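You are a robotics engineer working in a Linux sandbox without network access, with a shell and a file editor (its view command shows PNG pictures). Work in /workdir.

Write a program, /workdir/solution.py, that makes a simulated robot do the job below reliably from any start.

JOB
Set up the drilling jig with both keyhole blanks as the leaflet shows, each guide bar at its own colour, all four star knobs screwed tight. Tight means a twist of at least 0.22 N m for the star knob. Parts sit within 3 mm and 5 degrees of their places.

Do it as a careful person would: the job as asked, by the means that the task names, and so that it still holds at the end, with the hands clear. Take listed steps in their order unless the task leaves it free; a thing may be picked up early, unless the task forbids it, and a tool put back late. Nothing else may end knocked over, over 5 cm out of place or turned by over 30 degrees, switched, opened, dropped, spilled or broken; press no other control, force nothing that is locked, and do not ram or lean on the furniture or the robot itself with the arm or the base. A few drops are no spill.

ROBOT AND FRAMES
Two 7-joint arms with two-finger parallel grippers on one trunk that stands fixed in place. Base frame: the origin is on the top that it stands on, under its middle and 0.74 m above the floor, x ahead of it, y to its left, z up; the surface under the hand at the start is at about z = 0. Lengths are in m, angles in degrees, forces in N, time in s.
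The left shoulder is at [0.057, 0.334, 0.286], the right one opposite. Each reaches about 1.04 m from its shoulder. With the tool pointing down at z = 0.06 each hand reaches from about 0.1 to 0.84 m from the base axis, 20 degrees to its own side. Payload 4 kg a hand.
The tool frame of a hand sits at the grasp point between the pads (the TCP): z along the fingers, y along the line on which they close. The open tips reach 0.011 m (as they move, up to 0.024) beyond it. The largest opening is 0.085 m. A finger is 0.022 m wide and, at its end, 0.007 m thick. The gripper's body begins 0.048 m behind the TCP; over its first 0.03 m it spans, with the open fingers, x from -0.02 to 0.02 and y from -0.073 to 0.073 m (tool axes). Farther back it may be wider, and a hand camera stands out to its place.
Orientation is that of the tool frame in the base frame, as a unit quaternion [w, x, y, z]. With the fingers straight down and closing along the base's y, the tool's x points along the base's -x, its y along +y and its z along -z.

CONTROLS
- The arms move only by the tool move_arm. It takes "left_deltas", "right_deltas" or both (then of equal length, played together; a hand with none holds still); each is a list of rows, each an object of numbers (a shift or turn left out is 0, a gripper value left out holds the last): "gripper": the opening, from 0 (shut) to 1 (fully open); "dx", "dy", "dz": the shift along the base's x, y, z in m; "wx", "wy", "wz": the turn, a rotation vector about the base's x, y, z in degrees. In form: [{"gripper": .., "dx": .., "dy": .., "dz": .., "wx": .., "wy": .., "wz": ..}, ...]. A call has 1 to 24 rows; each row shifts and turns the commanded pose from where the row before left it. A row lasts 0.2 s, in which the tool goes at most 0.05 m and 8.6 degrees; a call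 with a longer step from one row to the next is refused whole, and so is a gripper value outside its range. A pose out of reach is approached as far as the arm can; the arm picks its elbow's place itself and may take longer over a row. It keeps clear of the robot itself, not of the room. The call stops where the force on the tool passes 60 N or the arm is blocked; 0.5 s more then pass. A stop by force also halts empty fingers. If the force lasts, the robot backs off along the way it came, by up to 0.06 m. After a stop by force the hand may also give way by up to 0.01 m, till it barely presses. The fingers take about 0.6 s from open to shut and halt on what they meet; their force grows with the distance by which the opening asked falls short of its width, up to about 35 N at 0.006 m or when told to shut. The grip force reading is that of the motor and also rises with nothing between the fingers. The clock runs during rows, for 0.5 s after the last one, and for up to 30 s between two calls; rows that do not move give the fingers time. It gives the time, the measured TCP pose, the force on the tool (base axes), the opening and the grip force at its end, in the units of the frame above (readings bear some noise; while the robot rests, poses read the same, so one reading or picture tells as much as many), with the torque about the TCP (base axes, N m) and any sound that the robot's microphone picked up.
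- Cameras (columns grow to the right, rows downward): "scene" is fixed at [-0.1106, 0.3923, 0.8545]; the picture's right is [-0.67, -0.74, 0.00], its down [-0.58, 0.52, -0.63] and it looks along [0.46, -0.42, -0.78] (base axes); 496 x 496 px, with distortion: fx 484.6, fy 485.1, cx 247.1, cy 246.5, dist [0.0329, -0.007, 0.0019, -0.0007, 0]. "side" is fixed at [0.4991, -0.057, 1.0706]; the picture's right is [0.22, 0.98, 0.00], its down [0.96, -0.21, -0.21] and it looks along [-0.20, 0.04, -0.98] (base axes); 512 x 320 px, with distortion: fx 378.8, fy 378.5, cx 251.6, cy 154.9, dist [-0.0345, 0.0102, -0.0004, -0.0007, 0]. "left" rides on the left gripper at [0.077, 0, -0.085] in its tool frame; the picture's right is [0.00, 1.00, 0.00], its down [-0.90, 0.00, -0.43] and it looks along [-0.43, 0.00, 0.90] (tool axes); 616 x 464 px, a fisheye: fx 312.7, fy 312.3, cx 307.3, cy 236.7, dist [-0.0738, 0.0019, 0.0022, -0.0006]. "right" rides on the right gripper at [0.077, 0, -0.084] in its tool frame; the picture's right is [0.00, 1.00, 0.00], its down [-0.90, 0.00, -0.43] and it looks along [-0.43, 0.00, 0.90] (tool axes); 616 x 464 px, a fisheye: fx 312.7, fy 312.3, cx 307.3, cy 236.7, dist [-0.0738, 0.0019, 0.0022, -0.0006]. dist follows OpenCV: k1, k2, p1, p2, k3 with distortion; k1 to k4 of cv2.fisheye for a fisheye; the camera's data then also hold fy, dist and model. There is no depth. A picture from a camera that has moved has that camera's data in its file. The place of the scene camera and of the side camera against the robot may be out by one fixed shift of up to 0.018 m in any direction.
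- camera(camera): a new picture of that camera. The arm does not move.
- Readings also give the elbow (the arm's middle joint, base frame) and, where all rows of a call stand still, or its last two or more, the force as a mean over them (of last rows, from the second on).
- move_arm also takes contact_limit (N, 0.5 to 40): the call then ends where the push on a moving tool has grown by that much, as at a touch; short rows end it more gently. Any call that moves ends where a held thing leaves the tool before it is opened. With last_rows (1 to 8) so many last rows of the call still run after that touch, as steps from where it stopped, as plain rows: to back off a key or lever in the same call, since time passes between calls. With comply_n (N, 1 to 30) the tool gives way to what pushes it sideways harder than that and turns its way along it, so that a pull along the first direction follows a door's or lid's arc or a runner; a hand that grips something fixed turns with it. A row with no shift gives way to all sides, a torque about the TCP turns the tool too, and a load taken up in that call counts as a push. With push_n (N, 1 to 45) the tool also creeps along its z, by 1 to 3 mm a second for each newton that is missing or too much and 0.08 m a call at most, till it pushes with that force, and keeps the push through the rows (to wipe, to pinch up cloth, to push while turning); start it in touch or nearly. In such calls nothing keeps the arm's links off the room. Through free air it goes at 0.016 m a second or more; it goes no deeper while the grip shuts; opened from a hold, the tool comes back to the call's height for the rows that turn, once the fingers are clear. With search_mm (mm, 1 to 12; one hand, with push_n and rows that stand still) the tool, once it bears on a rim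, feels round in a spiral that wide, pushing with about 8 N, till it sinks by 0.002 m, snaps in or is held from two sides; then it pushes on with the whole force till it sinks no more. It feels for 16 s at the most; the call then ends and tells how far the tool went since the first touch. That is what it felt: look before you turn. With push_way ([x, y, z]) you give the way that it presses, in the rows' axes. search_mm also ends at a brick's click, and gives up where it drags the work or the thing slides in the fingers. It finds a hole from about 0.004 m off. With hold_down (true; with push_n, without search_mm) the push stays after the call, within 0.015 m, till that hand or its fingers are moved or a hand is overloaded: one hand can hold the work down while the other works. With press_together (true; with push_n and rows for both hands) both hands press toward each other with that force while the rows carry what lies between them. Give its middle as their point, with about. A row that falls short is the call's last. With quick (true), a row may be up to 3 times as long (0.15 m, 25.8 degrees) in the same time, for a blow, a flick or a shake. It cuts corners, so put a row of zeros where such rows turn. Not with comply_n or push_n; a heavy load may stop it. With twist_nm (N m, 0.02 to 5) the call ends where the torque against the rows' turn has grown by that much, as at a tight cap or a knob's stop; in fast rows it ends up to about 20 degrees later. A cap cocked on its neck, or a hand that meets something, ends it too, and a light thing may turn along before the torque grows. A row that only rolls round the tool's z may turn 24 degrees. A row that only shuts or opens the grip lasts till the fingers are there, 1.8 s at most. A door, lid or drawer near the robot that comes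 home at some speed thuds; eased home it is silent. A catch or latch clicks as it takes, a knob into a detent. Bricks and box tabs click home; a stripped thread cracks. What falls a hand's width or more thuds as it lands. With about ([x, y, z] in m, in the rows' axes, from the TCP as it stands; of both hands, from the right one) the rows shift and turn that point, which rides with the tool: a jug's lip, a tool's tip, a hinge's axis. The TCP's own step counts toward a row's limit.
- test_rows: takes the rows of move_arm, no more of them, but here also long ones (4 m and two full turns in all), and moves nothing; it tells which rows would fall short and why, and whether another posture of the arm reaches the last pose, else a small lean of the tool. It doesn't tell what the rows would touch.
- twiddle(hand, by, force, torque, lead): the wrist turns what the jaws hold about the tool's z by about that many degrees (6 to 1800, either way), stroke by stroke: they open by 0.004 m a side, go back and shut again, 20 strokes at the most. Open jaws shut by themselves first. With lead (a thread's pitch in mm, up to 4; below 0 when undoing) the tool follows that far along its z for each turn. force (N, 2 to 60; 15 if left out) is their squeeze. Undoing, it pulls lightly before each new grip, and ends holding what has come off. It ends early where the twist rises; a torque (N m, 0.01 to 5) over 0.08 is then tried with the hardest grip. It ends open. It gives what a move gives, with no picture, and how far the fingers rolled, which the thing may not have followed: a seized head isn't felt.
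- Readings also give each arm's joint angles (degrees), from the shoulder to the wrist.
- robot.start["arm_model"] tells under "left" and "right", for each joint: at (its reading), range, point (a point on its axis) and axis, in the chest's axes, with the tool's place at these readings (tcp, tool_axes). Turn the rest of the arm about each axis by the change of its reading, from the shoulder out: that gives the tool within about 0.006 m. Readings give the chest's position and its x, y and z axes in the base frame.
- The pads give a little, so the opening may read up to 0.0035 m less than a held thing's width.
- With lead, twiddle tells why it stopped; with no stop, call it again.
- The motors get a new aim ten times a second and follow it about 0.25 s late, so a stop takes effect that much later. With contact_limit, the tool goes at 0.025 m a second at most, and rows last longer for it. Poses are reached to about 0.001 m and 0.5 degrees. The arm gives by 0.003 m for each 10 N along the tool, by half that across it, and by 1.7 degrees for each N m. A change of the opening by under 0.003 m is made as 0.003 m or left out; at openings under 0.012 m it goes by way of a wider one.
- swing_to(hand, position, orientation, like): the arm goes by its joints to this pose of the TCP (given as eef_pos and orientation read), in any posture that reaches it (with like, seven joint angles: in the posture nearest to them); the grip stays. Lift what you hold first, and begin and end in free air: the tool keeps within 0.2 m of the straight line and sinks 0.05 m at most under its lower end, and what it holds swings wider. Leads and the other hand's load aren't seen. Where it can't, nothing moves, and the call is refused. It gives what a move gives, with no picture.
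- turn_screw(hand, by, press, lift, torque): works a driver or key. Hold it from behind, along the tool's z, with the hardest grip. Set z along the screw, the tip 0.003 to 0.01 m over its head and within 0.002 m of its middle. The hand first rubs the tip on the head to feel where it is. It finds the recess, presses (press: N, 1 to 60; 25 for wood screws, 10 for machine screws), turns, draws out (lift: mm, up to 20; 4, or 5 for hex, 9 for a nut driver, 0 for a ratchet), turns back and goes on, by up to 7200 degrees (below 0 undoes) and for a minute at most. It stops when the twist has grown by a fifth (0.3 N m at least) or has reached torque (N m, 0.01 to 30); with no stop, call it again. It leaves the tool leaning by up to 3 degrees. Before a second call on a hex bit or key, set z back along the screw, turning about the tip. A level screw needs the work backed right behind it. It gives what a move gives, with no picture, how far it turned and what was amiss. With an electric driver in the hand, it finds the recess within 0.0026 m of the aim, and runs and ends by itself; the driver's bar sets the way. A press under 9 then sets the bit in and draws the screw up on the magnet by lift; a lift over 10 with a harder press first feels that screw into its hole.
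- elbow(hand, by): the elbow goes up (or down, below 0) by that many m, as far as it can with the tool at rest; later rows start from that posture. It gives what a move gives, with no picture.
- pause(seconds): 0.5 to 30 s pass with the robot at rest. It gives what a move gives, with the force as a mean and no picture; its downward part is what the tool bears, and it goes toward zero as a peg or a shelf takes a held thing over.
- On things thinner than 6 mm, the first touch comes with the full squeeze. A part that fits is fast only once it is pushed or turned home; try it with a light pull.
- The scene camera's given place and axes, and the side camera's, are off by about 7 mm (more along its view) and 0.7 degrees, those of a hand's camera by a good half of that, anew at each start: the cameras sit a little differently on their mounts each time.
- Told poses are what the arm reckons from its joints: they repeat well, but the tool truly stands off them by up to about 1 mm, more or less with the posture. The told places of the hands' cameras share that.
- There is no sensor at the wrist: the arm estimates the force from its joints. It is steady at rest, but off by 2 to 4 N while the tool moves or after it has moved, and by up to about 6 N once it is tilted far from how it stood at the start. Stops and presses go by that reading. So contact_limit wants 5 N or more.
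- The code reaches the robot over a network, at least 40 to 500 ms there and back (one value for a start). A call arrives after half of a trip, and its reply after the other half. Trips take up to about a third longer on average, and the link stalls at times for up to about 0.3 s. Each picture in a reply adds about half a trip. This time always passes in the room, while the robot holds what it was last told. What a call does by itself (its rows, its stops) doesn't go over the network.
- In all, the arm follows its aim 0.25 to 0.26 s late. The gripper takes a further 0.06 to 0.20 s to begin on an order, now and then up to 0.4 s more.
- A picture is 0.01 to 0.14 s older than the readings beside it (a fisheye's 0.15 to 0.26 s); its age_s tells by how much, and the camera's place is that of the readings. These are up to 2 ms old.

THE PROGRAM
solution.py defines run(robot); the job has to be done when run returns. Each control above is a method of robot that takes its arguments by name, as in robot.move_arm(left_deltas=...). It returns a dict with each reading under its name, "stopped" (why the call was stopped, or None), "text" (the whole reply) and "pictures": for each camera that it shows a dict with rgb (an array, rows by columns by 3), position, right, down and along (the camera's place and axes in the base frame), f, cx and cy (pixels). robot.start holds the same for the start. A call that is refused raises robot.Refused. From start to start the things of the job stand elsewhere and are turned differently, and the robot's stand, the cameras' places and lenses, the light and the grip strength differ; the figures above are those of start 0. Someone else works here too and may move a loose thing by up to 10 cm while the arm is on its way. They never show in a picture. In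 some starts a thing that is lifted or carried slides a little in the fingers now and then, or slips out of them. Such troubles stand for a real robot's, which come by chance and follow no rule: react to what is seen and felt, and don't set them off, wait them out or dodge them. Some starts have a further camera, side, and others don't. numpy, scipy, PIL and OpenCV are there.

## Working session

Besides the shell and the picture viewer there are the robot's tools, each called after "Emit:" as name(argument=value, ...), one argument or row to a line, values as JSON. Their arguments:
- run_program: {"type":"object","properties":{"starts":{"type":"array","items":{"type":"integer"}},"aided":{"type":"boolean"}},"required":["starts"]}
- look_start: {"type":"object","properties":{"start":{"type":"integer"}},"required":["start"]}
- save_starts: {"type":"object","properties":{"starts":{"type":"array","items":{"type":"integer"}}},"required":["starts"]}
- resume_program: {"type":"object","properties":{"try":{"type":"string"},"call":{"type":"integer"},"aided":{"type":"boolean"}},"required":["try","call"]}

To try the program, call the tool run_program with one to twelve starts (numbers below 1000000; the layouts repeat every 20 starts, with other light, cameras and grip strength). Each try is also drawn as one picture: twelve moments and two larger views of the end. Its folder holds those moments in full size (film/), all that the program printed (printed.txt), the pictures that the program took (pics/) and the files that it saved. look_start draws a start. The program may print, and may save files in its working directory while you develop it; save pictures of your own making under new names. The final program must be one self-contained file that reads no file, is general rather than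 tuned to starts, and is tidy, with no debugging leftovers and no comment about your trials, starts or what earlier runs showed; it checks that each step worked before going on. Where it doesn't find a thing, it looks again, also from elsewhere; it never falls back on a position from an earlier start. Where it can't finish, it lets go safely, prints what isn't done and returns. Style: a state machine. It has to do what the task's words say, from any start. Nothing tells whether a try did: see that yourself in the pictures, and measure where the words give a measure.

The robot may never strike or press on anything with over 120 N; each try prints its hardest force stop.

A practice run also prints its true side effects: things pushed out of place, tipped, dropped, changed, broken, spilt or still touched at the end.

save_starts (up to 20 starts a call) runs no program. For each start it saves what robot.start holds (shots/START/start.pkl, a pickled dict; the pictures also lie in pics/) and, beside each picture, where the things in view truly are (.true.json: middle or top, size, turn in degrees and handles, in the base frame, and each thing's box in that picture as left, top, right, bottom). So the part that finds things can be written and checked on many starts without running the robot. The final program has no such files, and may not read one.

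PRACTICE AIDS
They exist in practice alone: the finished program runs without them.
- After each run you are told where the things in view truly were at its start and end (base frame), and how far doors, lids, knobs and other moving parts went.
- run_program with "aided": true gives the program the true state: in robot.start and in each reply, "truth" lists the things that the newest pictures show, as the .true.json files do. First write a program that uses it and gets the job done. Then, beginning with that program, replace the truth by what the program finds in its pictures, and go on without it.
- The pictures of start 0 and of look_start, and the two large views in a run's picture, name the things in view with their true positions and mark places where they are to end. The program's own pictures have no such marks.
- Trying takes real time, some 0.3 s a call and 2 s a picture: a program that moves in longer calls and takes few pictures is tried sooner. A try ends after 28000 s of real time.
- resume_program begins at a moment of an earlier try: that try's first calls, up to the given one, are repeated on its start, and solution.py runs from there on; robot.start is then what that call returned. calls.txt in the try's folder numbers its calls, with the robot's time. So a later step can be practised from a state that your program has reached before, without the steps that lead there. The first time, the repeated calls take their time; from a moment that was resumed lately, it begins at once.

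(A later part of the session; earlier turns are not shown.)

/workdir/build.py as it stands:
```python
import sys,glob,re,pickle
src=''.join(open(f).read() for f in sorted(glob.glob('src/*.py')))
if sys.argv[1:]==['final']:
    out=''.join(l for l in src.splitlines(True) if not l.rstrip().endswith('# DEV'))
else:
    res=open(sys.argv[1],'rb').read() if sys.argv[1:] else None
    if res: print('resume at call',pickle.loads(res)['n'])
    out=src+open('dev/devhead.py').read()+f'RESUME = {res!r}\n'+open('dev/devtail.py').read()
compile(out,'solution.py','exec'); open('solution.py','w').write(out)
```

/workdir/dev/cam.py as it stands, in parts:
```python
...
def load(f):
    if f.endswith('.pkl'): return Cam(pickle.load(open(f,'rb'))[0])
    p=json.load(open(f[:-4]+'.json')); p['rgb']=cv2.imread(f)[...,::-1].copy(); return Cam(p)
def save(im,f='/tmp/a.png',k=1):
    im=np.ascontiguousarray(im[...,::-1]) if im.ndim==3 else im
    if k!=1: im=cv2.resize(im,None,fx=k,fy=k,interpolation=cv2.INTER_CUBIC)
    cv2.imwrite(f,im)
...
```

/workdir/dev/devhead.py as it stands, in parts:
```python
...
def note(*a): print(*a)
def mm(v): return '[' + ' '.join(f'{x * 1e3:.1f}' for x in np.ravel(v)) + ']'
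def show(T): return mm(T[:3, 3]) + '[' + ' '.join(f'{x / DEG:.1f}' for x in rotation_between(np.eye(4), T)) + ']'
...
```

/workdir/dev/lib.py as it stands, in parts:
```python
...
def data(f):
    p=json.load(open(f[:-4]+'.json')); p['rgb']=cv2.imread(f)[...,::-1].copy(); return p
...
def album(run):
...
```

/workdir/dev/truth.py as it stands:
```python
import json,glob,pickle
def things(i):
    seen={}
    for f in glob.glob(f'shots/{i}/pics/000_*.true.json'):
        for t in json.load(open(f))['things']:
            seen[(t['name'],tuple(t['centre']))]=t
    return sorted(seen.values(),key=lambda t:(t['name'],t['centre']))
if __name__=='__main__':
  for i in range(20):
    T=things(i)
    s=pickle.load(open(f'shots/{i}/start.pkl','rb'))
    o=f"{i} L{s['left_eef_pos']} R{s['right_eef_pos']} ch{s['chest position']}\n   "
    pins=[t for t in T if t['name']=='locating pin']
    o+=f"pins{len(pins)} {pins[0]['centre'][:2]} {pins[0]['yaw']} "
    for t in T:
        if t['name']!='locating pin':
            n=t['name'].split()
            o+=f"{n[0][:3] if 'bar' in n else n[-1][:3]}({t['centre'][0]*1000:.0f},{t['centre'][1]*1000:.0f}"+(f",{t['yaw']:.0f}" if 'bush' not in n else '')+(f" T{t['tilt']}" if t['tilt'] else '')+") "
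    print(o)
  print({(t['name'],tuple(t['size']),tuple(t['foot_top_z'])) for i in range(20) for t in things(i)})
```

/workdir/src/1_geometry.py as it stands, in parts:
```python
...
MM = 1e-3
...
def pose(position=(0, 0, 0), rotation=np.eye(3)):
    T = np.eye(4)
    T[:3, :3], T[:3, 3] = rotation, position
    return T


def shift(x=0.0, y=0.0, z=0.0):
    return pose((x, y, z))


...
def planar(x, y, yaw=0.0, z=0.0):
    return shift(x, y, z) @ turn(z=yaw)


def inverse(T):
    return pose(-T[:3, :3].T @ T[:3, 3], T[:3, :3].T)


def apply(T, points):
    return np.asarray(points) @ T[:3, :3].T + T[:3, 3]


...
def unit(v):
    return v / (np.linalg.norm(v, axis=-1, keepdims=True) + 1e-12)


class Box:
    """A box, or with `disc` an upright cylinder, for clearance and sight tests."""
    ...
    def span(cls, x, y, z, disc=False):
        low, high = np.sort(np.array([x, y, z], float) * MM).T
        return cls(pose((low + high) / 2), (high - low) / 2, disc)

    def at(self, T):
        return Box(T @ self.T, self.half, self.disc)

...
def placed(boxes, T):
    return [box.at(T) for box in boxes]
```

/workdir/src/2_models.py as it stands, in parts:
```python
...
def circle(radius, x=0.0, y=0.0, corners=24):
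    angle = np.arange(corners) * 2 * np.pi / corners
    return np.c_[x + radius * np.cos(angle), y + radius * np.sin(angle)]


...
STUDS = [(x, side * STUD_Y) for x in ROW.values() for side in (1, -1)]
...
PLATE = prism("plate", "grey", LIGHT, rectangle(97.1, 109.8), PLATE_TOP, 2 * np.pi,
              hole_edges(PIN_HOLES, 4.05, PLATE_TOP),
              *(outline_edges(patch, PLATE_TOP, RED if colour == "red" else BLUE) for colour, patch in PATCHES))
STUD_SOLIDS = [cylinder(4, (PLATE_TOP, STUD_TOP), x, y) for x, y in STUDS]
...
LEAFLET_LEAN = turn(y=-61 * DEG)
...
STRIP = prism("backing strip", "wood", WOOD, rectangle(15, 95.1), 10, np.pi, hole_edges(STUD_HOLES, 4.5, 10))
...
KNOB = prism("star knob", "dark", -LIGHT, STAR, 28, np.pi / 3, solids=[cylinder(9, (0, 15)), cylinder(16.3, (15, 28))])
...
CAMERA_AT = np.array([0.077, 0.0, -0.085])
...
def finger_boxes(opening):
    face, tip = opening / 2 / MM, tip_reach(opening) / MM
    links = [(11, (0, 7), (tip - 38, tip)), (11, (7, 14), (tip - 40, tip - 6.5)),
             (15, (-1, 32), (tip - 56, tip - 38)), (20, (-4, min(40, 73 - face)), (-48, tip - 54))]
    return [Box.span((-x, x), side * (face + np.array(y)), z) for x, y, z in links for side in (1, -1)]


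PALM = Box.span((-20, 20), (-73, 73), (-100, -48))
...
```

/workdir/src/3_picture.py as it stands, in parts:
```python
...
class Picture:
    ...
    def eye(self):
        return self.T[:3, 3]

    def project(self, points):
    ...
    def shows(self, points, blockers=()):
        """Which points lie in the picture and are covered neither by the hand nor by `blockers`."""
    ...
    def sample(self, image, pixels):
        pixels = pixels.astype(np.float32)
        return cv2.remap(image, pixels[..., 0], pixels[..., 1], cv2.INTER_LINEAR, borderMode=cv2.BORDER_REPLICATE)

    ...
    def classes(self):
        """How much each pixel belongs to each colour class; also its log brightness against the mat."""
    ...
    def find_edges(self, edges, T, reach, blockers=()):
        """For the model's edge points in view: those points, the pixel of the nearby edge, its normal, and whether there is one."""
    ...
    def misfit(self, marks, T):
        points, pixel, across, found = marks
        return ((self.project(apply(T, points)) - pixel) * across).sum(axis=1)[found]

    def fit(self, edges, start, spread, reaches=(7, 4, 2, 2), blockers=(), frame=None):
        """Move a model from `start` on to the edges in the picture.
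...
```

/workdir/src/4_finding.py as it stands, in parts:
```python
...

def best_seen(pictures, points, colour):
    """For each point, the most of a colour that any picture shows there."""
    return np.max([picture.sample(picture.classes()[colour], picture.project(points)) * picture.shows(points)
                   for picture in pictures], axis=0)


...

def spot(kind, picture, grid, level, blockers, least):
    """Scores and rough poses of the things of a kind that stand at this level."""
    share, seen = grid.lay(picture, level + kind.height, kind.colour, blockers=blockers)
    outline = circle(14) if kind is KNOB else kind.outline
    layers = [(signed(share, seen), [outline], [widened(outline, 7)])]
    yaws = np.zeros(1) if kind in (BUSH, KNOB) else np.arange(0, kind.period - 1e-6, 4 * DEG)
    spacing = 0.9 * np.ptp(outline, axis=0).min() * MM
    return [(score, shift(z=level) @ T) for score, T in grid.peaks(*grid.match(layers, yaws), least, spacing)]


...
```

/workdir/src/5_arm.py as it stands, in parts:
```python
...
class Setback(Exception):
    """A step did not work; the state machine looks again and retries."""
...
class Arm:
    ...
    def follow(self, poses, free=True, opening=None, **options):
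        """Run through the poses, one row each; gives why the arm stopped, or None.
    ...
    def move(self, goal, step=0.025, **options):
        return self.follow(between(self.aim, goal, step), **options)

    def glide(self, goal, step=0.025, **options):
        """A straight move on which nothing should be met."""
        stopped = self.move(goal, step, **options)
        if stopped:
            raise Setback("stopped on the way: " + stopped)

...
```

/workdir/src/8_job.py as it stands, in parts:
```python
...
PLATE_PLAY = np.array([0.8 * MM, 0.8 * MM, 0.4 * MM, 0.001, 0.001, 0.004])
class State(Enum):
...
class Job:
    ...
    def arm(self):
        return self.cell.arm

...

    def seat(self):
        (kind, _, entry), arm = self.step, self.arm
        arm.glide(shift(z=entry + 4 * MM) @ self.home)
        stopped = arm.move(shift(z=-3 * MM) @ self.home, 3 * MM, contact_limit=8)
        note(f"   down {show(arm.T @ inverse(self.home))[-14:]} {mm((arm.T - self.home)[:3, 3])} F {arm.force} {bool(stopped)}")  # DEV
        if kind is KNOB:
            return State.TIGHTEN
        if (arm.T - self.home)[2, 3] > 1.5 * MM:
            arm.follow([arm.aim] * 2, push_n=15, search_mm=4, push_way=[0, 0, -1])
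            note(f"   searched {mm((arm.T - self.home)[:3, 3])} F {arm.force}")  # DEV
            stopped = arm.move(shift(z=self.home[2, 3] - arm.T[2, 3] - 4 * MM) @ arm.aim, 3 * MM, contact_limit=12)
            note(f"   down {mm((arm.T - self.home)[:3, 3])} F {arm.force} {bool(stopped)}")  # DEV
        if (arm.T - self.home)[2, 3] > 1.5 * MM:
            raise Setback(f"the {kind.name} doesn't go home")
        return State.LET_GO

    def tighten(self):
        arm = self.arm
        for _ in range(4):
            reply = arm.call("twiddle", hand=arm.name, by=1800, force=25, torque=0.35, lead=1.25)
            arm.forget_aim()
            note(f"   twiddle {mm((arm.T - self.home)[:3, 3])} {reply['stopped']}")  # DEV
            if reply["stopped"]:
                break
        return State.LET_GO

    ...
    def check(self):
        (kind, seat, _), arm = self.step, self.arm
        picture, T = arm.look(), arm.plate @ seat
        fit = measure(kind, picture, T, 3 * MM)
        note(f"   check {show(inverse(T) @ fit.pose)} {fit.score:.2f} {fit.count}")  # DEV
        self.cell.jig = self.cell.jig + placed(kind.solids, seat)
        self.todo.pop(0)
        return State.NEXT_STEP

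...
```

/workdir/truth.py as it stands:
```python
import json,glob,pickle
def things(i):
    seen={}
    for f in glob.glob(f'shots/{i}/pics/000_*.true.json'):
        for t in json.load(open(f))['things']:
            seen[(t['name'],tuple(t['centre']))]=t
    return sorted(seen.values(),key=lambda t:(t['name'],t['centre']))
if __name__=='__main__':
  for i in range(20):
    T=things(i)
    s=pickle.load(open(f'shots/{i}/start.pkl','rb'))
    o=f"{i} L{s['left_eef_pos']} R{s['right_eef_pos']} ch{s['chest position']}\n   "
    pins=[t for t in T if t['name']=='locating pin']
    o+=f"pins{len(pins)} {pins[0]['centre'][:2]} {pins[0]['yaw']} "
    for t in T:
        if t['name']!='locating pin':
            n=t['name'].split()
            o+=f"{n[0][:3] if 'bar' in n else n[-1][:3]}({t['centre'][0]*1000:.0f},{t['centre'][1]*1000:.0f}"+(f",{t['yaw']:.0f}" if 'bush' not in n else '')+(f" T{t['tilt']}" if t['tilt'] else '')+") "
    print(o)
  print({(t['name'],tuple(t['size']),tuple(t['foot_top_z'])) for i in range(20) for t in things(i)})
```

```bash
cd /workdir && grep -E "camera:|plate \[" runs/011_start0/printed.txt; cat > /tmp/t.py <<'E'
import sys; sys.path.insert(0,'dev')
from lib import *
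cal=pickle.load(open('runs/011_start0/cal.pkl','rb'))
plate,al=album('011_start0'); p=al[-1]; P=cal['arms']['left']['plate']
print(show(P), show(cal['arms']['right']['plate']), show(cal['mount']['left']), show(cal['mount']['right']))
tool=p.told@inverse(pose(CAMERA_AT,np.array([[0,1,0],[-.9026,0,-.4305],[-.4305,0,.9026]]).T)); print(show(tool))
p.hand=placed(finger_boxes(0.03)+[PALM],tool)
S=planar(0.3614,-0.0087,0,0.083)
bl=placed(STUD_SOLIDS,P)+placed(STRIP.solids,S)
for sp in (PLATE_PLAY, PLATE_PLAY*10):
    f=p.fit(PLATE.edges,P,sp,(4,3,2),bl); print(show(inverse(P)@f.pose),f.score,f.count)
k=3
im=cv2.resize(data(p.file)['rgb'],None,fx=k,fy=k,interpolation=cv2.INTER_CUBIC)
m=p.find_edges(PLATE.edges,P,4,bl); e=p.misfit(m,P)
for pt,px,n,ok in zip(*m):
    if ok:
        a=(p.project(apply(P,pt))+0.5)*k; b=a+((px+0.5)*k-a)*4
        cv2.line(im,tuple(a.astype(int)),tuple(b.astype(int)),(0,255,0),1); cv2.circle(im,tuple(a.astype(int)),1,(255,255,0),-1)
for x,y in STUDS:
    for q in (p.project(apply(P,np.c_[circle(4,x,y),np.full(24,68)]*MM))+0.5)*k: cv2.circle(im,tuple(q.astype(int)),1,(0,255,255),-1)
save(im[200:,500:1700])
E
python3 /tmp/t.py
```

```text
left camera: [1.2 -3.1 -1.5] plate [314.6 -8.7 -0.0][0.1 -0.1 0.3] 0.22 3
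right camera: [-0.9 -2.3 -3.1] plate [313.5 -10.5 -0.0][-0.0 -0.1 0.2] 0.22 3
   plate [0.3 -0.6 -0.3][0.0 -0.0 0.1] at seat [0.2 -0.5 -0.3] 0.89 226; held [-0.0 -0.0 -0.0][0.0 0.0 0.0] [0.0 0.0 0.0] 0.00 7
   plate [-0.0 -0.5 -0.0][0.0 -0.0 0.1] at seat [-0.0 -0.4 -0.0] 0.84 294; held [-0.0 -0.0 0.0][-0.0 -0.0 0.0] [0.0 0.0 0.0] 0.00 6
   plate [-0.8 -0.5 -0.2][0.0 -0.0 0.0] at seat [-0.8 -0.5 -0.1] 0.96 254; held [-0.8 0.2 -0.2][-0.0 -0.0 0.0] [-0.3 -0.9 0.2] 0.86 7
   plate [0.6 0.5 0.2][-0.0 -0.1 0.1] at seat [0.5 0.3 0.1] 0.96 146; held [0.0 0.0 0.0][0.0 0.0 0.0] [0.0 0.0 0.0] 0.00 7
   plate [0.1 0.1 0.0][-0.0 -0.1 0.1] at seat [0.1 0.0 -0.0] 0.95 262; held [0.0 0.0 -0.0][0.0 0.0 -0.0] [0.0 0.0 0.0] 0.00 6
   plate [-0.3 0.2 -0.1][0.0 -0.1 0.0] at seat [-0.3 0.1 -0.1] 0.87 222; held [0.0 -0.0 -0.0][-0.0 -0.0 -0.0] [0.0 0.0 0.0] 0.00 7
   plate [1.1 -0.4 1.1][-0.0 -0.0 -0.0] at seat [1.1 -0.4 1.1] 0.85 172; held [-0.7 -0.4 0.7][0.1 -0.5 -0.2] [0.3 0.9 -0.5] 0.66 83
[314.6 -8.7 0.0][0.0 0.0 0.3] [313.5 -10.5 0.0][0.0 0.0 0.2] [1.2 -3.1 -1.5][-0.1 -0.2 -0.1] [-0.9 -2.3 -3.1][0.4 0.0 0.0]
[361.9 -29.8 107.5][-127.3 126.9 -0.1]
[1.1 -0.4 1.0][-0.0 0.0 0.0] 0.7350746268656716 268
[0.6 -0.4 2.1][0.0 -1.1 0.0] 0.7631578947368421 266
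```

View /tmp/a.png

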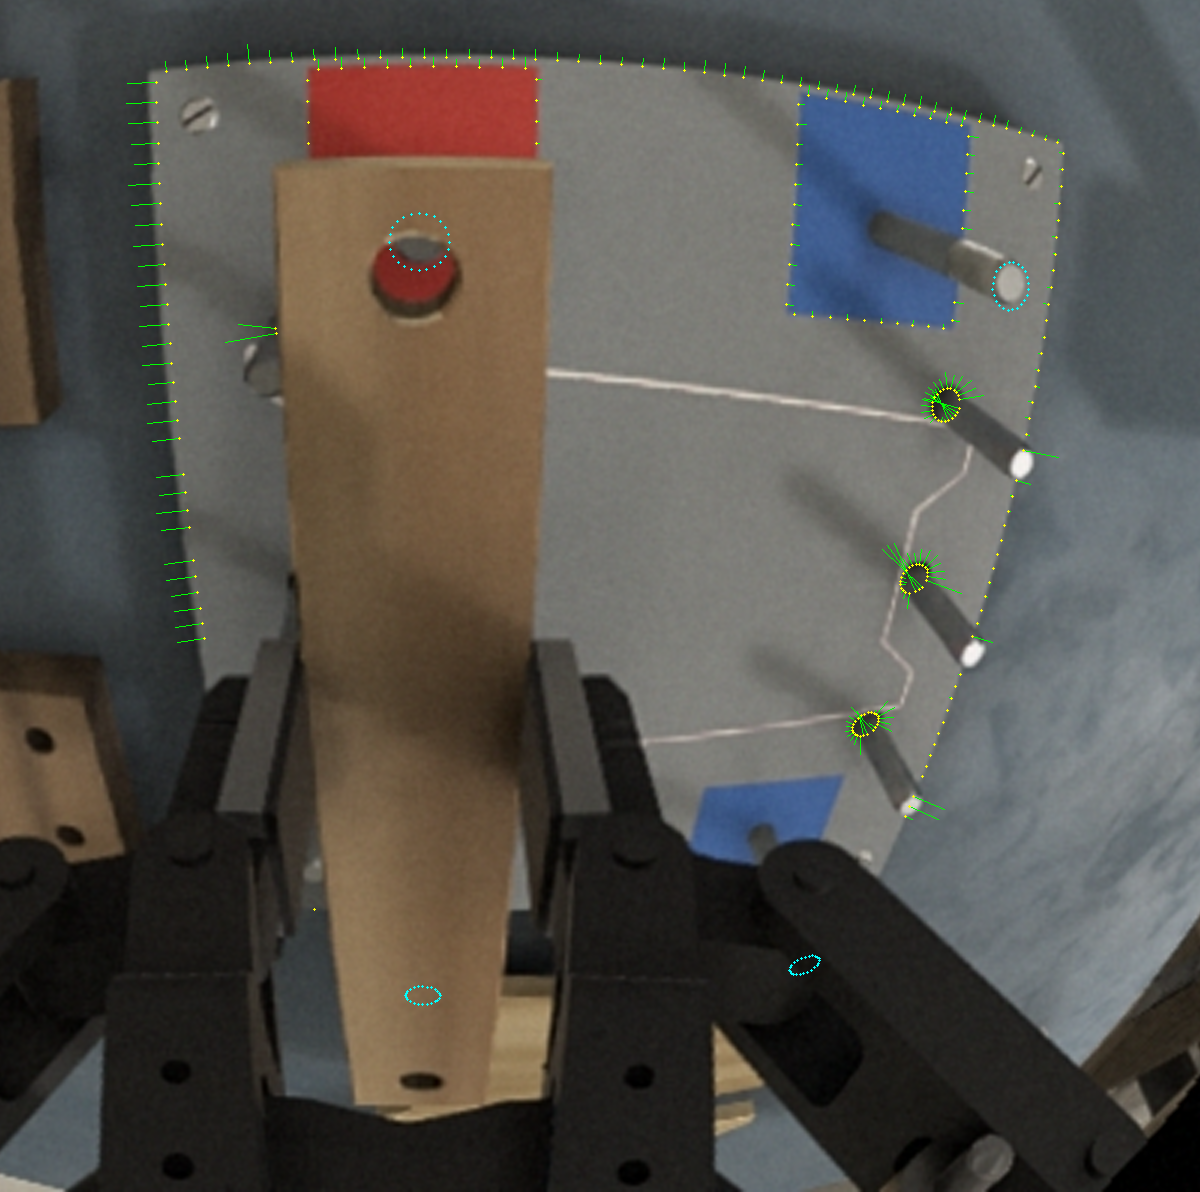

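```bash
cd /workdir && cat dev/t12.py; cat > /tmp/t.py <<'E'
import sys; sys.path.insert(0,'dev')
from lib import *
out=[]
for run in ['011_start0','009_start1','009_start3','009_start5','009_start6']:
    plate,al=album(run); al=al[:14]
    xs, ys = np.arange(150, 330, 2.0), np.arange(-900, 700, 2.0)
    pts = apply(plate, np.stack(np.meshgrid(xs, ys, [0], indexing="ij"), axis=-1)[:, :, 0] * MM)
    # nearest picture mosaic
    best=np.full(pts.shape[:2],1e9); im=np.zeros(pts.shape[:2]+(3,),np.uint8)
    n=0;m=0;pp=0
    for p in al:
        s=p.shows(pts); d=np.linalg.norm((pts-p.eye)[...,:2],axis=-1)/p.eye[2]; d[~s]=1e9
        c=p.sample(p.image,p.project(pts)); u=d<best; im[u]=c[u]; best[u]=d[u]
        w=s/(0.3+d**2)**2
        n=n+w; m=m+w*p.sample(p.classes()['mat'],p.project(pts)); pp=pp+w*p.sample(p.classes()['paper'],p.project(pts))
    g=np.dstack([pp/(n+1e-9),pp/(n+1e-9),m/(n+1e-9)])
    out+= [im[::-1,::-1], (255*g).astype(np.uint8)[::-1,::-1]]
save(tile(out,1),k=1.6)
E
python3 /tmp/t.py
```

```text
import sys;sys.path.insert(0,'dev')
from lib import *
for r in sys.argv[1:]:
    pl,al=album(r)
    o=r
    for b in find_leaflets(al[:14],pl):
        q=apply(inverse(pl)@b.T,[[-b.half[0],s*b.half[1],b.half[2]] for s in (-1,1)]); o+=f'  foot {q[0,0]*1e3:.0f} y {q[0,1]*1e3:.0f}..{q[1,1]*1e3:.0f}'
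    print(o)
```

View /tmp/a.png

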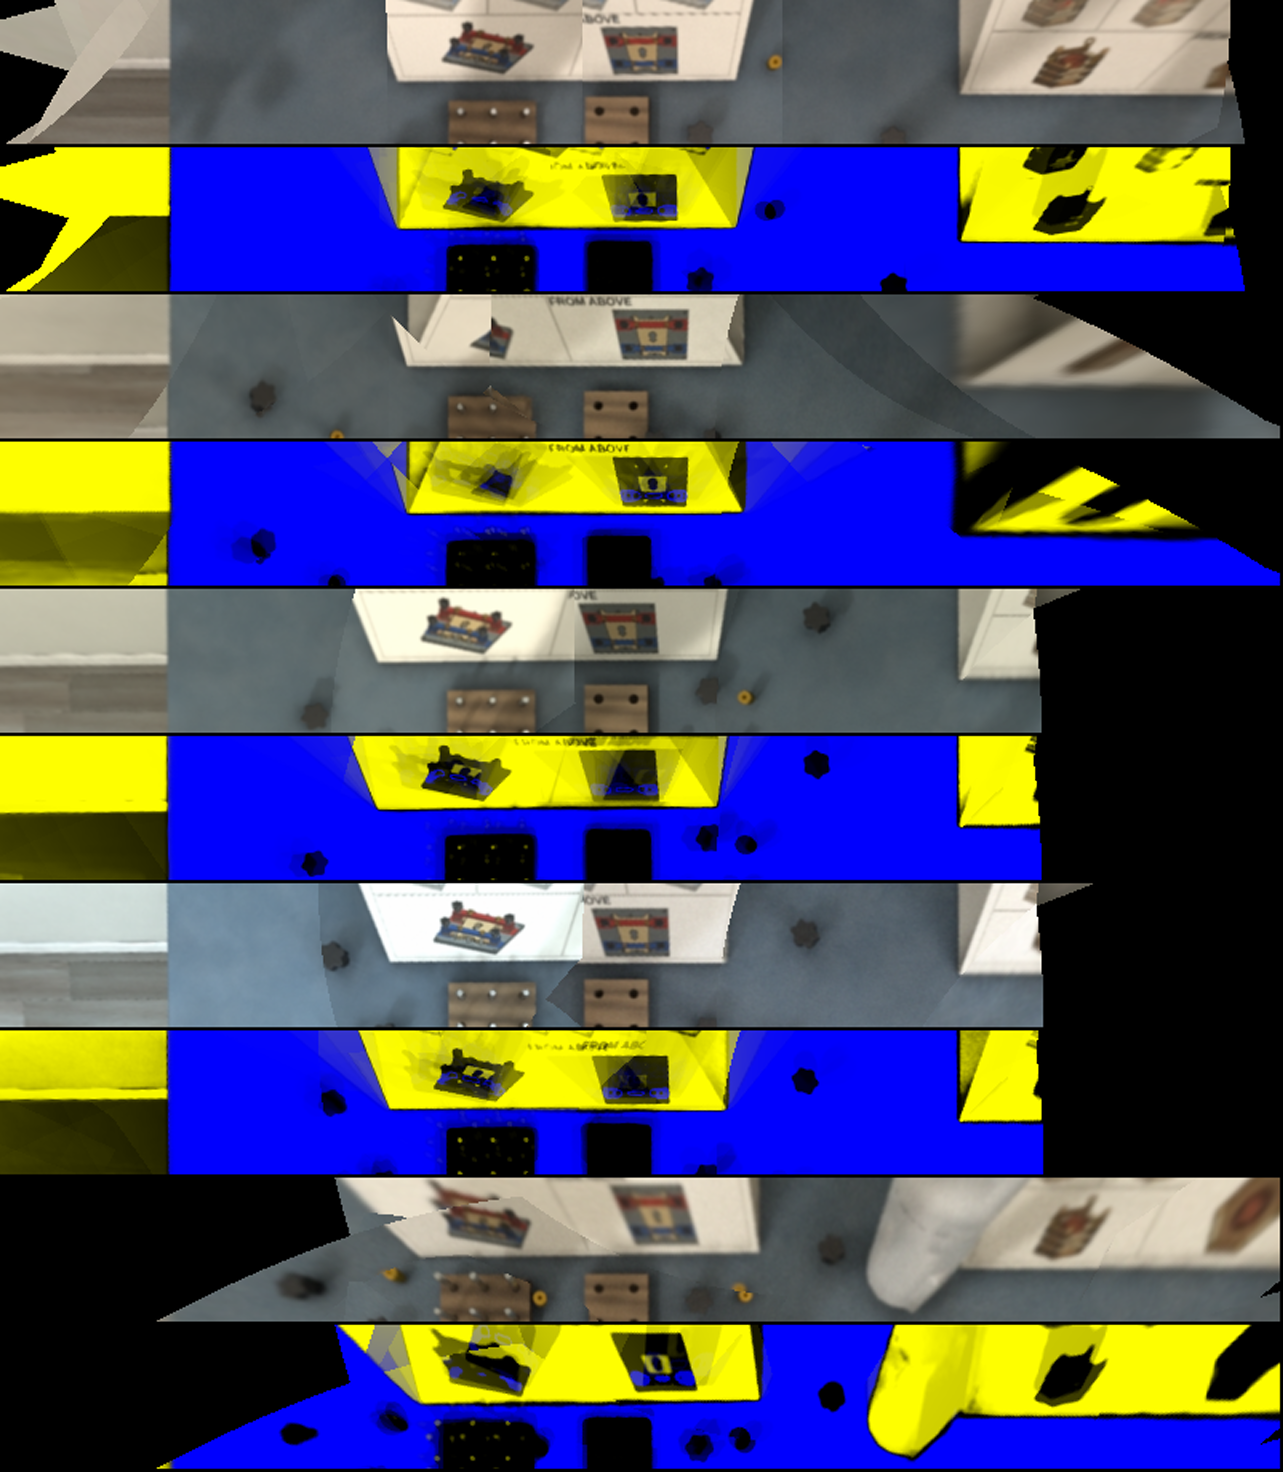

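```bash
cd /workdir && python3 - <<'E'
import re
s=open('src/4_finding.py').read()
a=s.index('def best_seen'); b=s.index('def spot(kind')
s=s[:a]+'''def mosaic(pictures, points, colour, blockers=()):
    """How much of a colour the pictures show at each point, the steepest views counting most; 0 where none shows it."""
    total = weights = 1e-9
    for picture in pictures:
        weight = picture.shows(points, blockers) * unit(picture.eye - points)[..., 2] ** 8
        total = total + weight * picture.sample(picture.classes()[colour], picture.project(points))
        weights = weights + weight
    return (total - 1e-9) / weights


def find_leaflets(pictures, plate):
    """Boxes for what leans along the wall, from the long white margins at their feet."""
    xs, ys = np.arange(190, 280, 2.0), np.arange(-1000, 1000, 3.0)
    points = apply(plate, np.stack(np.meshgrid(xs, ys, [0], indexing="ij"), axis=-1)[:, :, 0] * MM)
    margin = ndimage.binary_opening(mosaic(pictures, points, "paper") > 0.5, np.ones((4, 1)))
    feet = np.where(margin.any(axis=0), xs[margin.argmax(axis=0)], np.inf)
    boxes = []
    for (stretch,) in ndimage.find_objects(ndimage.label(ndimage.binary_closing(feet < np.inf, np.ones(9)))[0]):
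        foot = np.median(feet[stretch])
        width = ys[stretch][feet[stretch] < foot + 8]
        if len(width) > 20:
            low, high = (end if abs(end) < 560 else np.sign(end) * 1000 for end in width[[0, -1]])
            box = Box.span((0, 335), (low - 3, high + 3), (-150, 0))
            boxes.append(box.at(plate @ shift(foot * MM - 2 * MM) @ LEAFLET_LEAN))
    return boxes


'''+s[b:]
open('src/4_finding.py','w').write(s)
s=open('src/8_job.py').read()
a=s.index('    def seat(self)'); b=s.index('    def tighten')
s=s[:a]+'''    def seat(self):
        (kind, _, entry), arm = self.step, self.arm
        arm.glide(shift(z=entry + 4 * MM) @ self.home)
        for _ in range(4):
            stopped = arm.move(shift(z=self.home[2, 3] - arm.aim[2, 3] - 3 * MM) @ arm.aim, 3 * MM, contact_limit=8)
            note(f"   down {show(arm.T @ inverse(self.home))[-14:]} {mm((arm.T - self.home)[:3, 3])} F {arm.force} {bool(stopped)}")  # DEV
            if kind is KNOB:
                return State.TIGHTEN
            if (arm.T - self.home)[2, 3] < 1.5 * MM:
                return State.LET_GO
            arm.follow([arm.aim] * 2, push_n=12, search_mm=4, push_way=[0, 0, -1])
            note(f"   searched {show(arm.T @ inverse(self.home))[-14:]} {mm((arm.T - self.home)[:3, 3])} F {arm.force} {arm.readings['text'][-200:]}")  # DEV
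        raise Setback(f"the {kind.name} doesn't go home")

'''+s[b:]
s=s.replace("""        self.todo.pop(0)
        return State.NEXT_STEP""","""        self.cell.pins = []
        self.todo.pop(0)
        return State.NEXT_STEP""")
s=s.replace(""" {arm.readings['text'][-200:]}")""",'")')
open('src/8_job.py','w').write(s)
E
python3 dev/t12.py 011_start0 009_start1 009_start3 009_start5 009_start6; python3 build.py
```

```text
011_start0  foot 210 y -1003..-502  foot 228 y -223..206  foot 242 y 485..1003
009_start1  foot 218 y -1003..-526  foot 240 y -226..194  foot 240 y 485..1003
009_start3  foot 216 y -1003..-499  foot 240 y -199..-121  foot 238 y -49..233  foot 232 y 488..1003
009_start5  foot 215 y -1003..-499  foot 228 y -208..-115  foot 230 y -61..215  foot 240 y 488..1003
009_start6  foot 216 y -1003..-385  foot 232 y -250..188
```

```bash
cd /workdir && python3 - <<'E'
s=open('src/4_finding.py').read()
a=s.index('    margin = ndimage'); b=s.index('def spot(kind')
s=s[:a]+'''    paper, covered = mosaic(pictures, points, "paper") > 0.5, mosaic(pictures, points, "mat") < 0.5
    spans = {}
    for row in range(len(xs) - 2):
        for (stretch,) in ndimage.find_objects(ndimage.label(covered[row] & covered[row + 2])[0]):
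            if paper[row, stretch].sum() > 40:
                spans.setdefault(np.digitize(ys[stretch].mean(), (-300, 300)), []).append((xs[row], *ys[stretch][[0, -1]]))
    boxes = []
    for rows in spans.values():
        (foot, _, _), (_, low, high) = rows[0], rows[min(2, len(rows) - 1)]
        box = Box.span((0, 335), (low - 3, high + 3), (-150, 0))
        boxes.append(box.at(plate @ shift(foot * MM - 2 * MM) @ LEAFLET_LEAN))
    return boxes


'''+s[b:]
open('src/4_finding.py','w').write(s)
E
python3 dev/t12.py 011_start0 009_start1 009_start3 009_start5 009_start6; python3 build.py
```

```text
011_start0  foot 210 y -1003..-496  foot 228 y -226..206  foot 242 y 485..1001
009_start1  foot 218 y -1003..-490  foot 238 y -232..194  foot 238 y 482..1001
009_start3  foot 230 y 488..1001  foot 238 y -202..233
009_start5  foot 208 y 488..1001  foot 230 y -214..218
009_start6  foot 214 y -1003..-385  foot 232 y -253..188
```

```bash
cd /workdir && sed -i 's/paper\[row, stretch\].sum() > 40/paper[row, stretch].sum() > 20/' src/4_finding.py && python3 dev/t12.py 011_start0 009_start1 009_start3 009_start5 009_start6; python3 build.py
```

```text
011_start0  foot 210 y -1003..-496  foot 226 y -223..206  foot 242 y 485..1001
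009_start1  foot 216 y -1003..-490  foot 238 y -232..194  foot 238 y 482..1001
009_start3  foot 218 y -1003..-496  foot 230 y 488..1001  foot 238 y -202..233
009_start5  foot 202 y 488..1001  foot 216 y -1003..-496  foot 228 y -214..215
009_start6  foot 188 y -484..-385  foot 230 y -253..185
```

Emit:
run_program(
  starts=[0,5],
)

```text
start 0: the program ran to its end; ended at 632 s after 359 calls; force stops 0; side effects: jig bar is still touched; picture: runs/013_start0/film.png
truly, at the start (base frame, m): locating pin middle [0.462, 0.111, 0.028], turned -90.0 degrees; locating pin middle [0.462, 0.075, 0.028], turned -90.0 degrees; locating pin middle [0.462, 0.039, 0.028], turned -90.0 degrees; locating pin middle [0.498, 0.111, 0.028], turned -90.0 degrees; locating pin middle [0.498, 0.075, 0.028], turned -90.0 degrees; locating pin middle [0.498, 0.039, 0.028], turned -90.0 degrees; backing strip middle [0.209, -0.243, 0.005], turned 91.0 degrees; keyhole blank middle [0.3, 0.183, 0.023], turned -90.0 degrees; blue guide bar middle [0.342, -0.25, 0.014], turned -90.0 degrees; drill bush middle [0.414, 0.299, 0.011], turned -158.0 degrees; drill bush middle [0.437, -0.312, 0.011], turned 65.0 degrees; backing strip middle [0.27, -0.265, 0.005], turned -89.0 degrees; keyhole blank middle [0.3, 0.307, 0.023], turned 90.0 degrees; red guide bar middle [0.39, -0.255, 0.014], turned -90.0 degrees; drill bush middle [0.304, -0.213, 0.011], turned -100.0 degrees; drill bush middle [0.561, -0.274, 0.011], turned 125.0 degrees
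truly, at the end (base frame, m): locating pin middle [0.386, 0.047, 0.028], turned -45.0 degrees; locating pin middle [0.244, -0.054, 0.028], turned -74.0 degrees; locating pin middle [0.242, -0.01, 0.028], turned -77.0 degrees; locating pin middle [0.244, 0.035, 0.028], turned -59.0 degrees; backing strip middle [0.36, -0.01, 0.023], turned 90.0 degrees; keyhole blank middle [0.315, -0.009, 0.033], turned -90.0 degrees; blue guide bar middle [0.376, -0.305, 0.014], turned -91.0 degrees; drill bush middle [0.414, 0.299, 0.011], turned -158.0 degrees; drill bush middle [0.437, -0.312, 0.011], turned 65.0 degrees; backing strip middle [0.267, -0.009, 0.023], turned -90.0 degrees; keyhole blank middle [0.316, -0.009, 0.042], turned -90.0 degrees; red guide bar middle [0.36, -0.011, 0.043], turned -90.0 degrees; drill bush middle [0.304, -0.213, 0.011], turned -100.0 degrees; drill bush middle [0.561, -0.274, 0.011], turned 125.0 degrees; star knob middle [0.418, 0.109, 0.015], turned -175.0 degrees; star knob middle [0.474, -0.184, 0.015], turned 56.0 degrees
lse
   check [-0.2 0.4 0.1][0.1 0.0 -0.1] 0.81 149
== 8 keyhole blank call 270
   keyhole blank [300.5 184.0 17.2][0.0 -0.0 0.3] 0.89 edge 0.98 167
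   keyhole blank [299.8 307.8 17.8][-0.0 0.0 -179.7] 0.68 edge 0.97 98
   star knob at [419.5 112.0] 0.48 top 0.77 side 0.75
   star knob at [437.5 191.0] 0.44 top 0.79 side 0.74
   plan left cost 0.5 grip [-4.2 -25.9 26.8][-0.0 -0.0 -5.0]
   again [-0.2 -0.3 -0.1][0.0 -0.0 -0.0] 0.92 131
   gripped 36.0 off [0.3 0.1 0.4][0.1 -0.1 0.1] then [-0.2 0.0 -1.2][-0.2 0.2 0.0]
   plate [0.1 0.1 0.2][0.0 -0.0 0.0] at seat [0.1 0.1 0.2] 0.99 184; held [-0.0 2.4 1.4][-0.4 -0.3 -0.0] [0.4 2.5 -1.2] 0.88 83
   down [0.2 -0.1 0.4] [-0.4 0.3 -1.0] F [1.4 0.8 2.1] True
   check [-0.3 0.6 -0.8][0.0 -0.0 0.3] 0.91 129
== 9 keyhole blank call 294
   keyhole blank [300.8 308.2 17.1][-0.0 0.0 -179.6] 0.87 edge 0.98 167
   star knob at [435.8 195.2] 0.39 top 0.36 side 0.76
   plan right cost 2.3 grip [-4.2 25.9 26.8][-0.0 -0.0 -175.0]
   again [1.4 2.2 -0.2][0.0 -0.0 -0.2] 0.95 124
   gripped 36.0 off [-0.3 -0.5 0.2][0.4 -0.2 0.1] then [0.6 0.7 -0.4][0.0 0.0 0.0]
   plate [1.2 -0.4 -0.2][0.0 0.0 0.1] at seat [1.2 -0.4 -0.2] 0.82 192; held [-1.1 1.8 1.2][-0.3 -0.1 -0.4] [-0.8 -2.0 -1.1] 0.92 78
   down [-0.3 0.1 0.0] [0.1 0.8 -2.0] F [0.8 0.1 2.4] False
   check [1.5 0.7 -1.3][0.0 0.0 0.2] 0.95 124
== 10 red guide bar call 324
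   red guide bar [389.1 -255.0 -0.4][-0.0 0.0 -0.0] 0.88 edge 0.98 202
   red guide bar [389.1 -200.7 -0.2][0.0 0.0 180.0] 0.58 edge 0.39 202
   star knob at [472.1 -185.0] 0.81 top 0.82 side 0.76
   plan right cost 2.7 grip [-0.0 22.0 44.5][0.0 -0.0 90.0]
   again [-0.6 -0.0 0.1][0.0 0.0 -0.0] 0.96 202
   gripped 24.1 off [-0.1 -0.0 0.5][-0.0 -0.2 0.1] then [-0.0 0.0 -0.1][-0.0 -0.0 -0.2]
   plate [1.2 0.3 0.8][-0.0 0.0 0.1] at seat [1.2 0.4 0.8] 0.83 156; held [-0.3 0.4 0.4][-0.1 -0.3 -0.2] [-0.4 0.6 -0.5] 0.74 178
   down [0.3 0.1 -0.1] [0.1 0.4 20.9] F [-0.3 -0.4 -0.1] True
   searched [-1.9 0.1 0.1] [-1.9 0.0 -2.1] F [-0.4  0.1  1.2]
   down [-1.9 0.1 0.1] [-1.8 0.1 -2.1] F [-1.   0.3  0.6] False
   check [-1.2 -0.6 -1.4][-0.0 -0.0 -0.1] 0.64 202
== 11 blue guide bar call 349
   blue guide bar [341.3 -250.2 -0.2][0.0 0.0 0.2] 0.81 edge 0.85 202
   star knob at [394.3 -123.2] 0.53 top 0.36 side 0.66
   star knob at [469.3 -187.2] 0.47 top 0.58 side 0.69
   plan right cost 2.9 grip [-0.0 -22.0 44.5][0.0 -0.0 90.0]
   again [-0.7 -0.0 0.4][-0.1 0.0 0.1] 0.94 196
PICK: the fingers met something
left 9 cpu 74

start 5: the program ran to its end; ended at 1484 s after 592 calls; force stops 0; side effects: none; picture: runs/013_start5/film.png
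truly, at the start (base frame, m): locating pin middle [0.462, 0.211, 0.028], turned -90.0 degrees; locating pin middle [0.462, 0.175, 0.028], turned -90.0 degrees; locating pin middle [0.462, 0.139, 0.028], turned -90.0 degrees; locating pin middle [0.498, 0.211, 0.028], turned -90.0 degrees; locating pin middle [0.498, 0.175, 0.028], turned -90.0 degrees; locating pin middle [0.498, 0.139, 0.028], turned -90.0 degrees; backing strip middle [0.157, -0.179, 0.005], turned -25.0 degrees; keyhole blank middle [0.3, 0.283, 0.023], turned -90.0 degrees; blue guide bar middle [0.34, -0.17, 0.014], turned -95.0 degrees; drill bush middle [0.44, -0.192, 0.011], turned -49.0 degrees; drill bush middle [0.138, -0.004, 0.011], turned 140.0 degrees; backing strip middle [0.282, -0.15, 0.005], turned -90.0 degrees; keyhole blank middle [0.3, 0.407, 0.023], turned 90.0 degrees; red guide bar middle [0.396, -0.161, 0.014], turned -91.0 degrees; drill bush middle [0.44, 0.349, 0.011], turned 31.0 degrees; drill bush middle [0.424, 0.191, 0.011], turned 49.0 degrees
truly, at the end (base frame, m): locating pin middle [0.386, 0.033, 0.028], turned -124.0 degrees; locating pin middle [0.387, 0.09, 0.028], turned -100.0 degrees; locating pin middle [0.386, 0.148, 0.028], turned -29.0 degrees; locating pin middle [0.244, 0.046, 0.028], turned -135.0 degrees; locating pin middle [0.243, 0.09, 0.028], turned -119.0 degrees; locating pin middle [0.244, 0.135, 0.028], turned -118.0 degrees; backing strip middle [0.266, 0.09, 0.023], turned 90.0 degrees; keyhole blank middle [0.317, 0.091, 0.033], turned -90.0 degrees; blue guide bar middle [0.268, 0.091, 0.042], turned -90.0 degrees; drill bush middle [0.361, 0.045, 0.058], turned -49.0 degrees; drill bush middle [0.267, 0.054, 0.061], turned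 168.0 degrees; backing strip middle [0.361, 0.09, 0.023], turned -90.0 degrees; keyhole blank middle [0.317, 0.09, 0.042], turned -90.0 degrees; red guide bar middle [0.362, 0.09, 0.043], turned -90.0 degrees; drill bush middle [0.267, 0.128, 0.061], turned -13.0 degrees; drill bush middle [0.362, 0.136, 0.058], turned 34.0 degrees

   traced [0.1 -0.8 0.0] 0.6858978770423344
   down [0.4 0.1 -0.0] [0.1 -0.5 9.5] F [ 0.   0.7 -0.8] True
   twiddle [-0.2 -0.4 19.5] the grip shut on nothing
   check [0.1 -0.5 0.0][0.0 0.0 -17.9] 0.77 48
== 17 star knob call 507
   star knob at [452.8 300.3] 0.84 top 0.89 side 0.72
   star knob at [545.8 362.3] 0.83 top 0.85 side 0.73
   star knob at [403.8 171.3] 0.37 top 0.26 side 0.67
   star knob at [452.7 300.8] 0.84 top 0.89 side 0.73
   star knob at [545.7 362.8] 0.83 top 0.85 side 0.73
   star knob at [403.7 173.8] 0.39 top 0.26 side 0.67
   plan left cost 0.1 grip [0.0 -0.0 40.4][0.0 -0.0 180.0]
   again [-0.7 -1.1 0.0][0.0 0.0 -0.0] 0.78 48
   gripped 30.0 off [0.2 -0.3 -0.5][-0.1 0.0 -0.2] then [-0.2 0.2 0.1][0.0 0.1 0.0]
   plate [0.6 -0.3 0.6][-0.0 -0.0 -0.1] at seat [0.5 -0.3 0.6] 0.73 103; held [-0.2 -0.3 -0.1][0.1 0.1 -0.0] [0.3 0.3 0.1] 0.62 21
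   traced [-0.1 -0.2 0.0] 0.6845296120280417
   down [0.3 -0.0 0.1] [0.6 -0.1 9.9] F [-1.   1.6 -1.2] True
   twiddle [0.9 0.4 7.1] the grip shut on nothing
   check [-0.9 -2.4 0.0][0.0 0.0 -15.4] 0.25 48
== 18 star knob call 532
   star knob at [546.5 362.6] 0.84 top 0.88 side 0.73
   star knob at [546.9 362.9] 0.84 top 0.88 side 0.73
   plan left cost 0.6 grip [-0.0 0.0 40.4][-0.0 -0.0 -60.0]
   again [0.1 -1.1 0.0][0.0 0.0 -0.0] 0.82 48
   gripped 30.0 off [0.7 0.3 0.2][0.1 0.1 0.2] then [-0.0 0.1 -0.3][0.0 -0.0 -0.6]
   plate [0.3 0.3 -0.3][0.0 -0.0 0.0] at seat [0.3 0.2 -0.3] 0.90 109; held [0.7 0.3 -0.2][-0.0 0.3 -0.1] [0.6 0.8 0.2] 0.61 23
   traced [0.7 0.9 0.0] 0.5858800176653678
   down -0.3 -0.0 0.1] [1.3 -0.5 9.4] F [ 0.4 -0.2 -0.6] True
   twiddle [1.9 -0.2 6.1] the grip shut on nothing
   check [2.4 -0.6 0.0][0.0 0.0 2.1] 0.13 48
== 19 star knob call 557
   star knob at [573.4 -223.3] 0.84 top 0.91 side 0.72
   star knob at [574.1 -223.6] 0.84 top 0.91 side 0.72
   plan right cost 1.6 grip [0.0 -0.0 40.4][0.0 -0.0 120.0]
   again [-2.1 1.3 0.0][0.0 0.0 0.0] 0.77 48
   gripped 30.0 off [0.3 0.5 0.3][-0.4 -0.2 -0.3] then [-0.2 -0.1 -0.3][0.0 0.1 0.5]
   plate [-0.4 -0.2 0.1][-0.0 -0.0 -0.1] at seat [-0.5 -0.2 0.2] 0.78 174; held [0.4 -0.3 0.0][0.1 -0.2 -0.1] [0.2 0.3 -0.0] 0.81 21
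   traced [0.2 0.2 0.0] 0.5407398667072137
   down [-0.2 0.0 0.3] [-0.5 -0.1 6.8] F [-1.9  0.  -0.6] True
   twiddle [-0.1 -0.2 5.0] None
   twiddle [-0.2 0.3 3.0] None
   twiddle [-0.3 0.2 1.6] the twist at the wrist rose to the torque asked for
   check [-0.2 0.3 0.0][0.0 0.0 -12.5] 0.80 48
left 0 cpu 132
```

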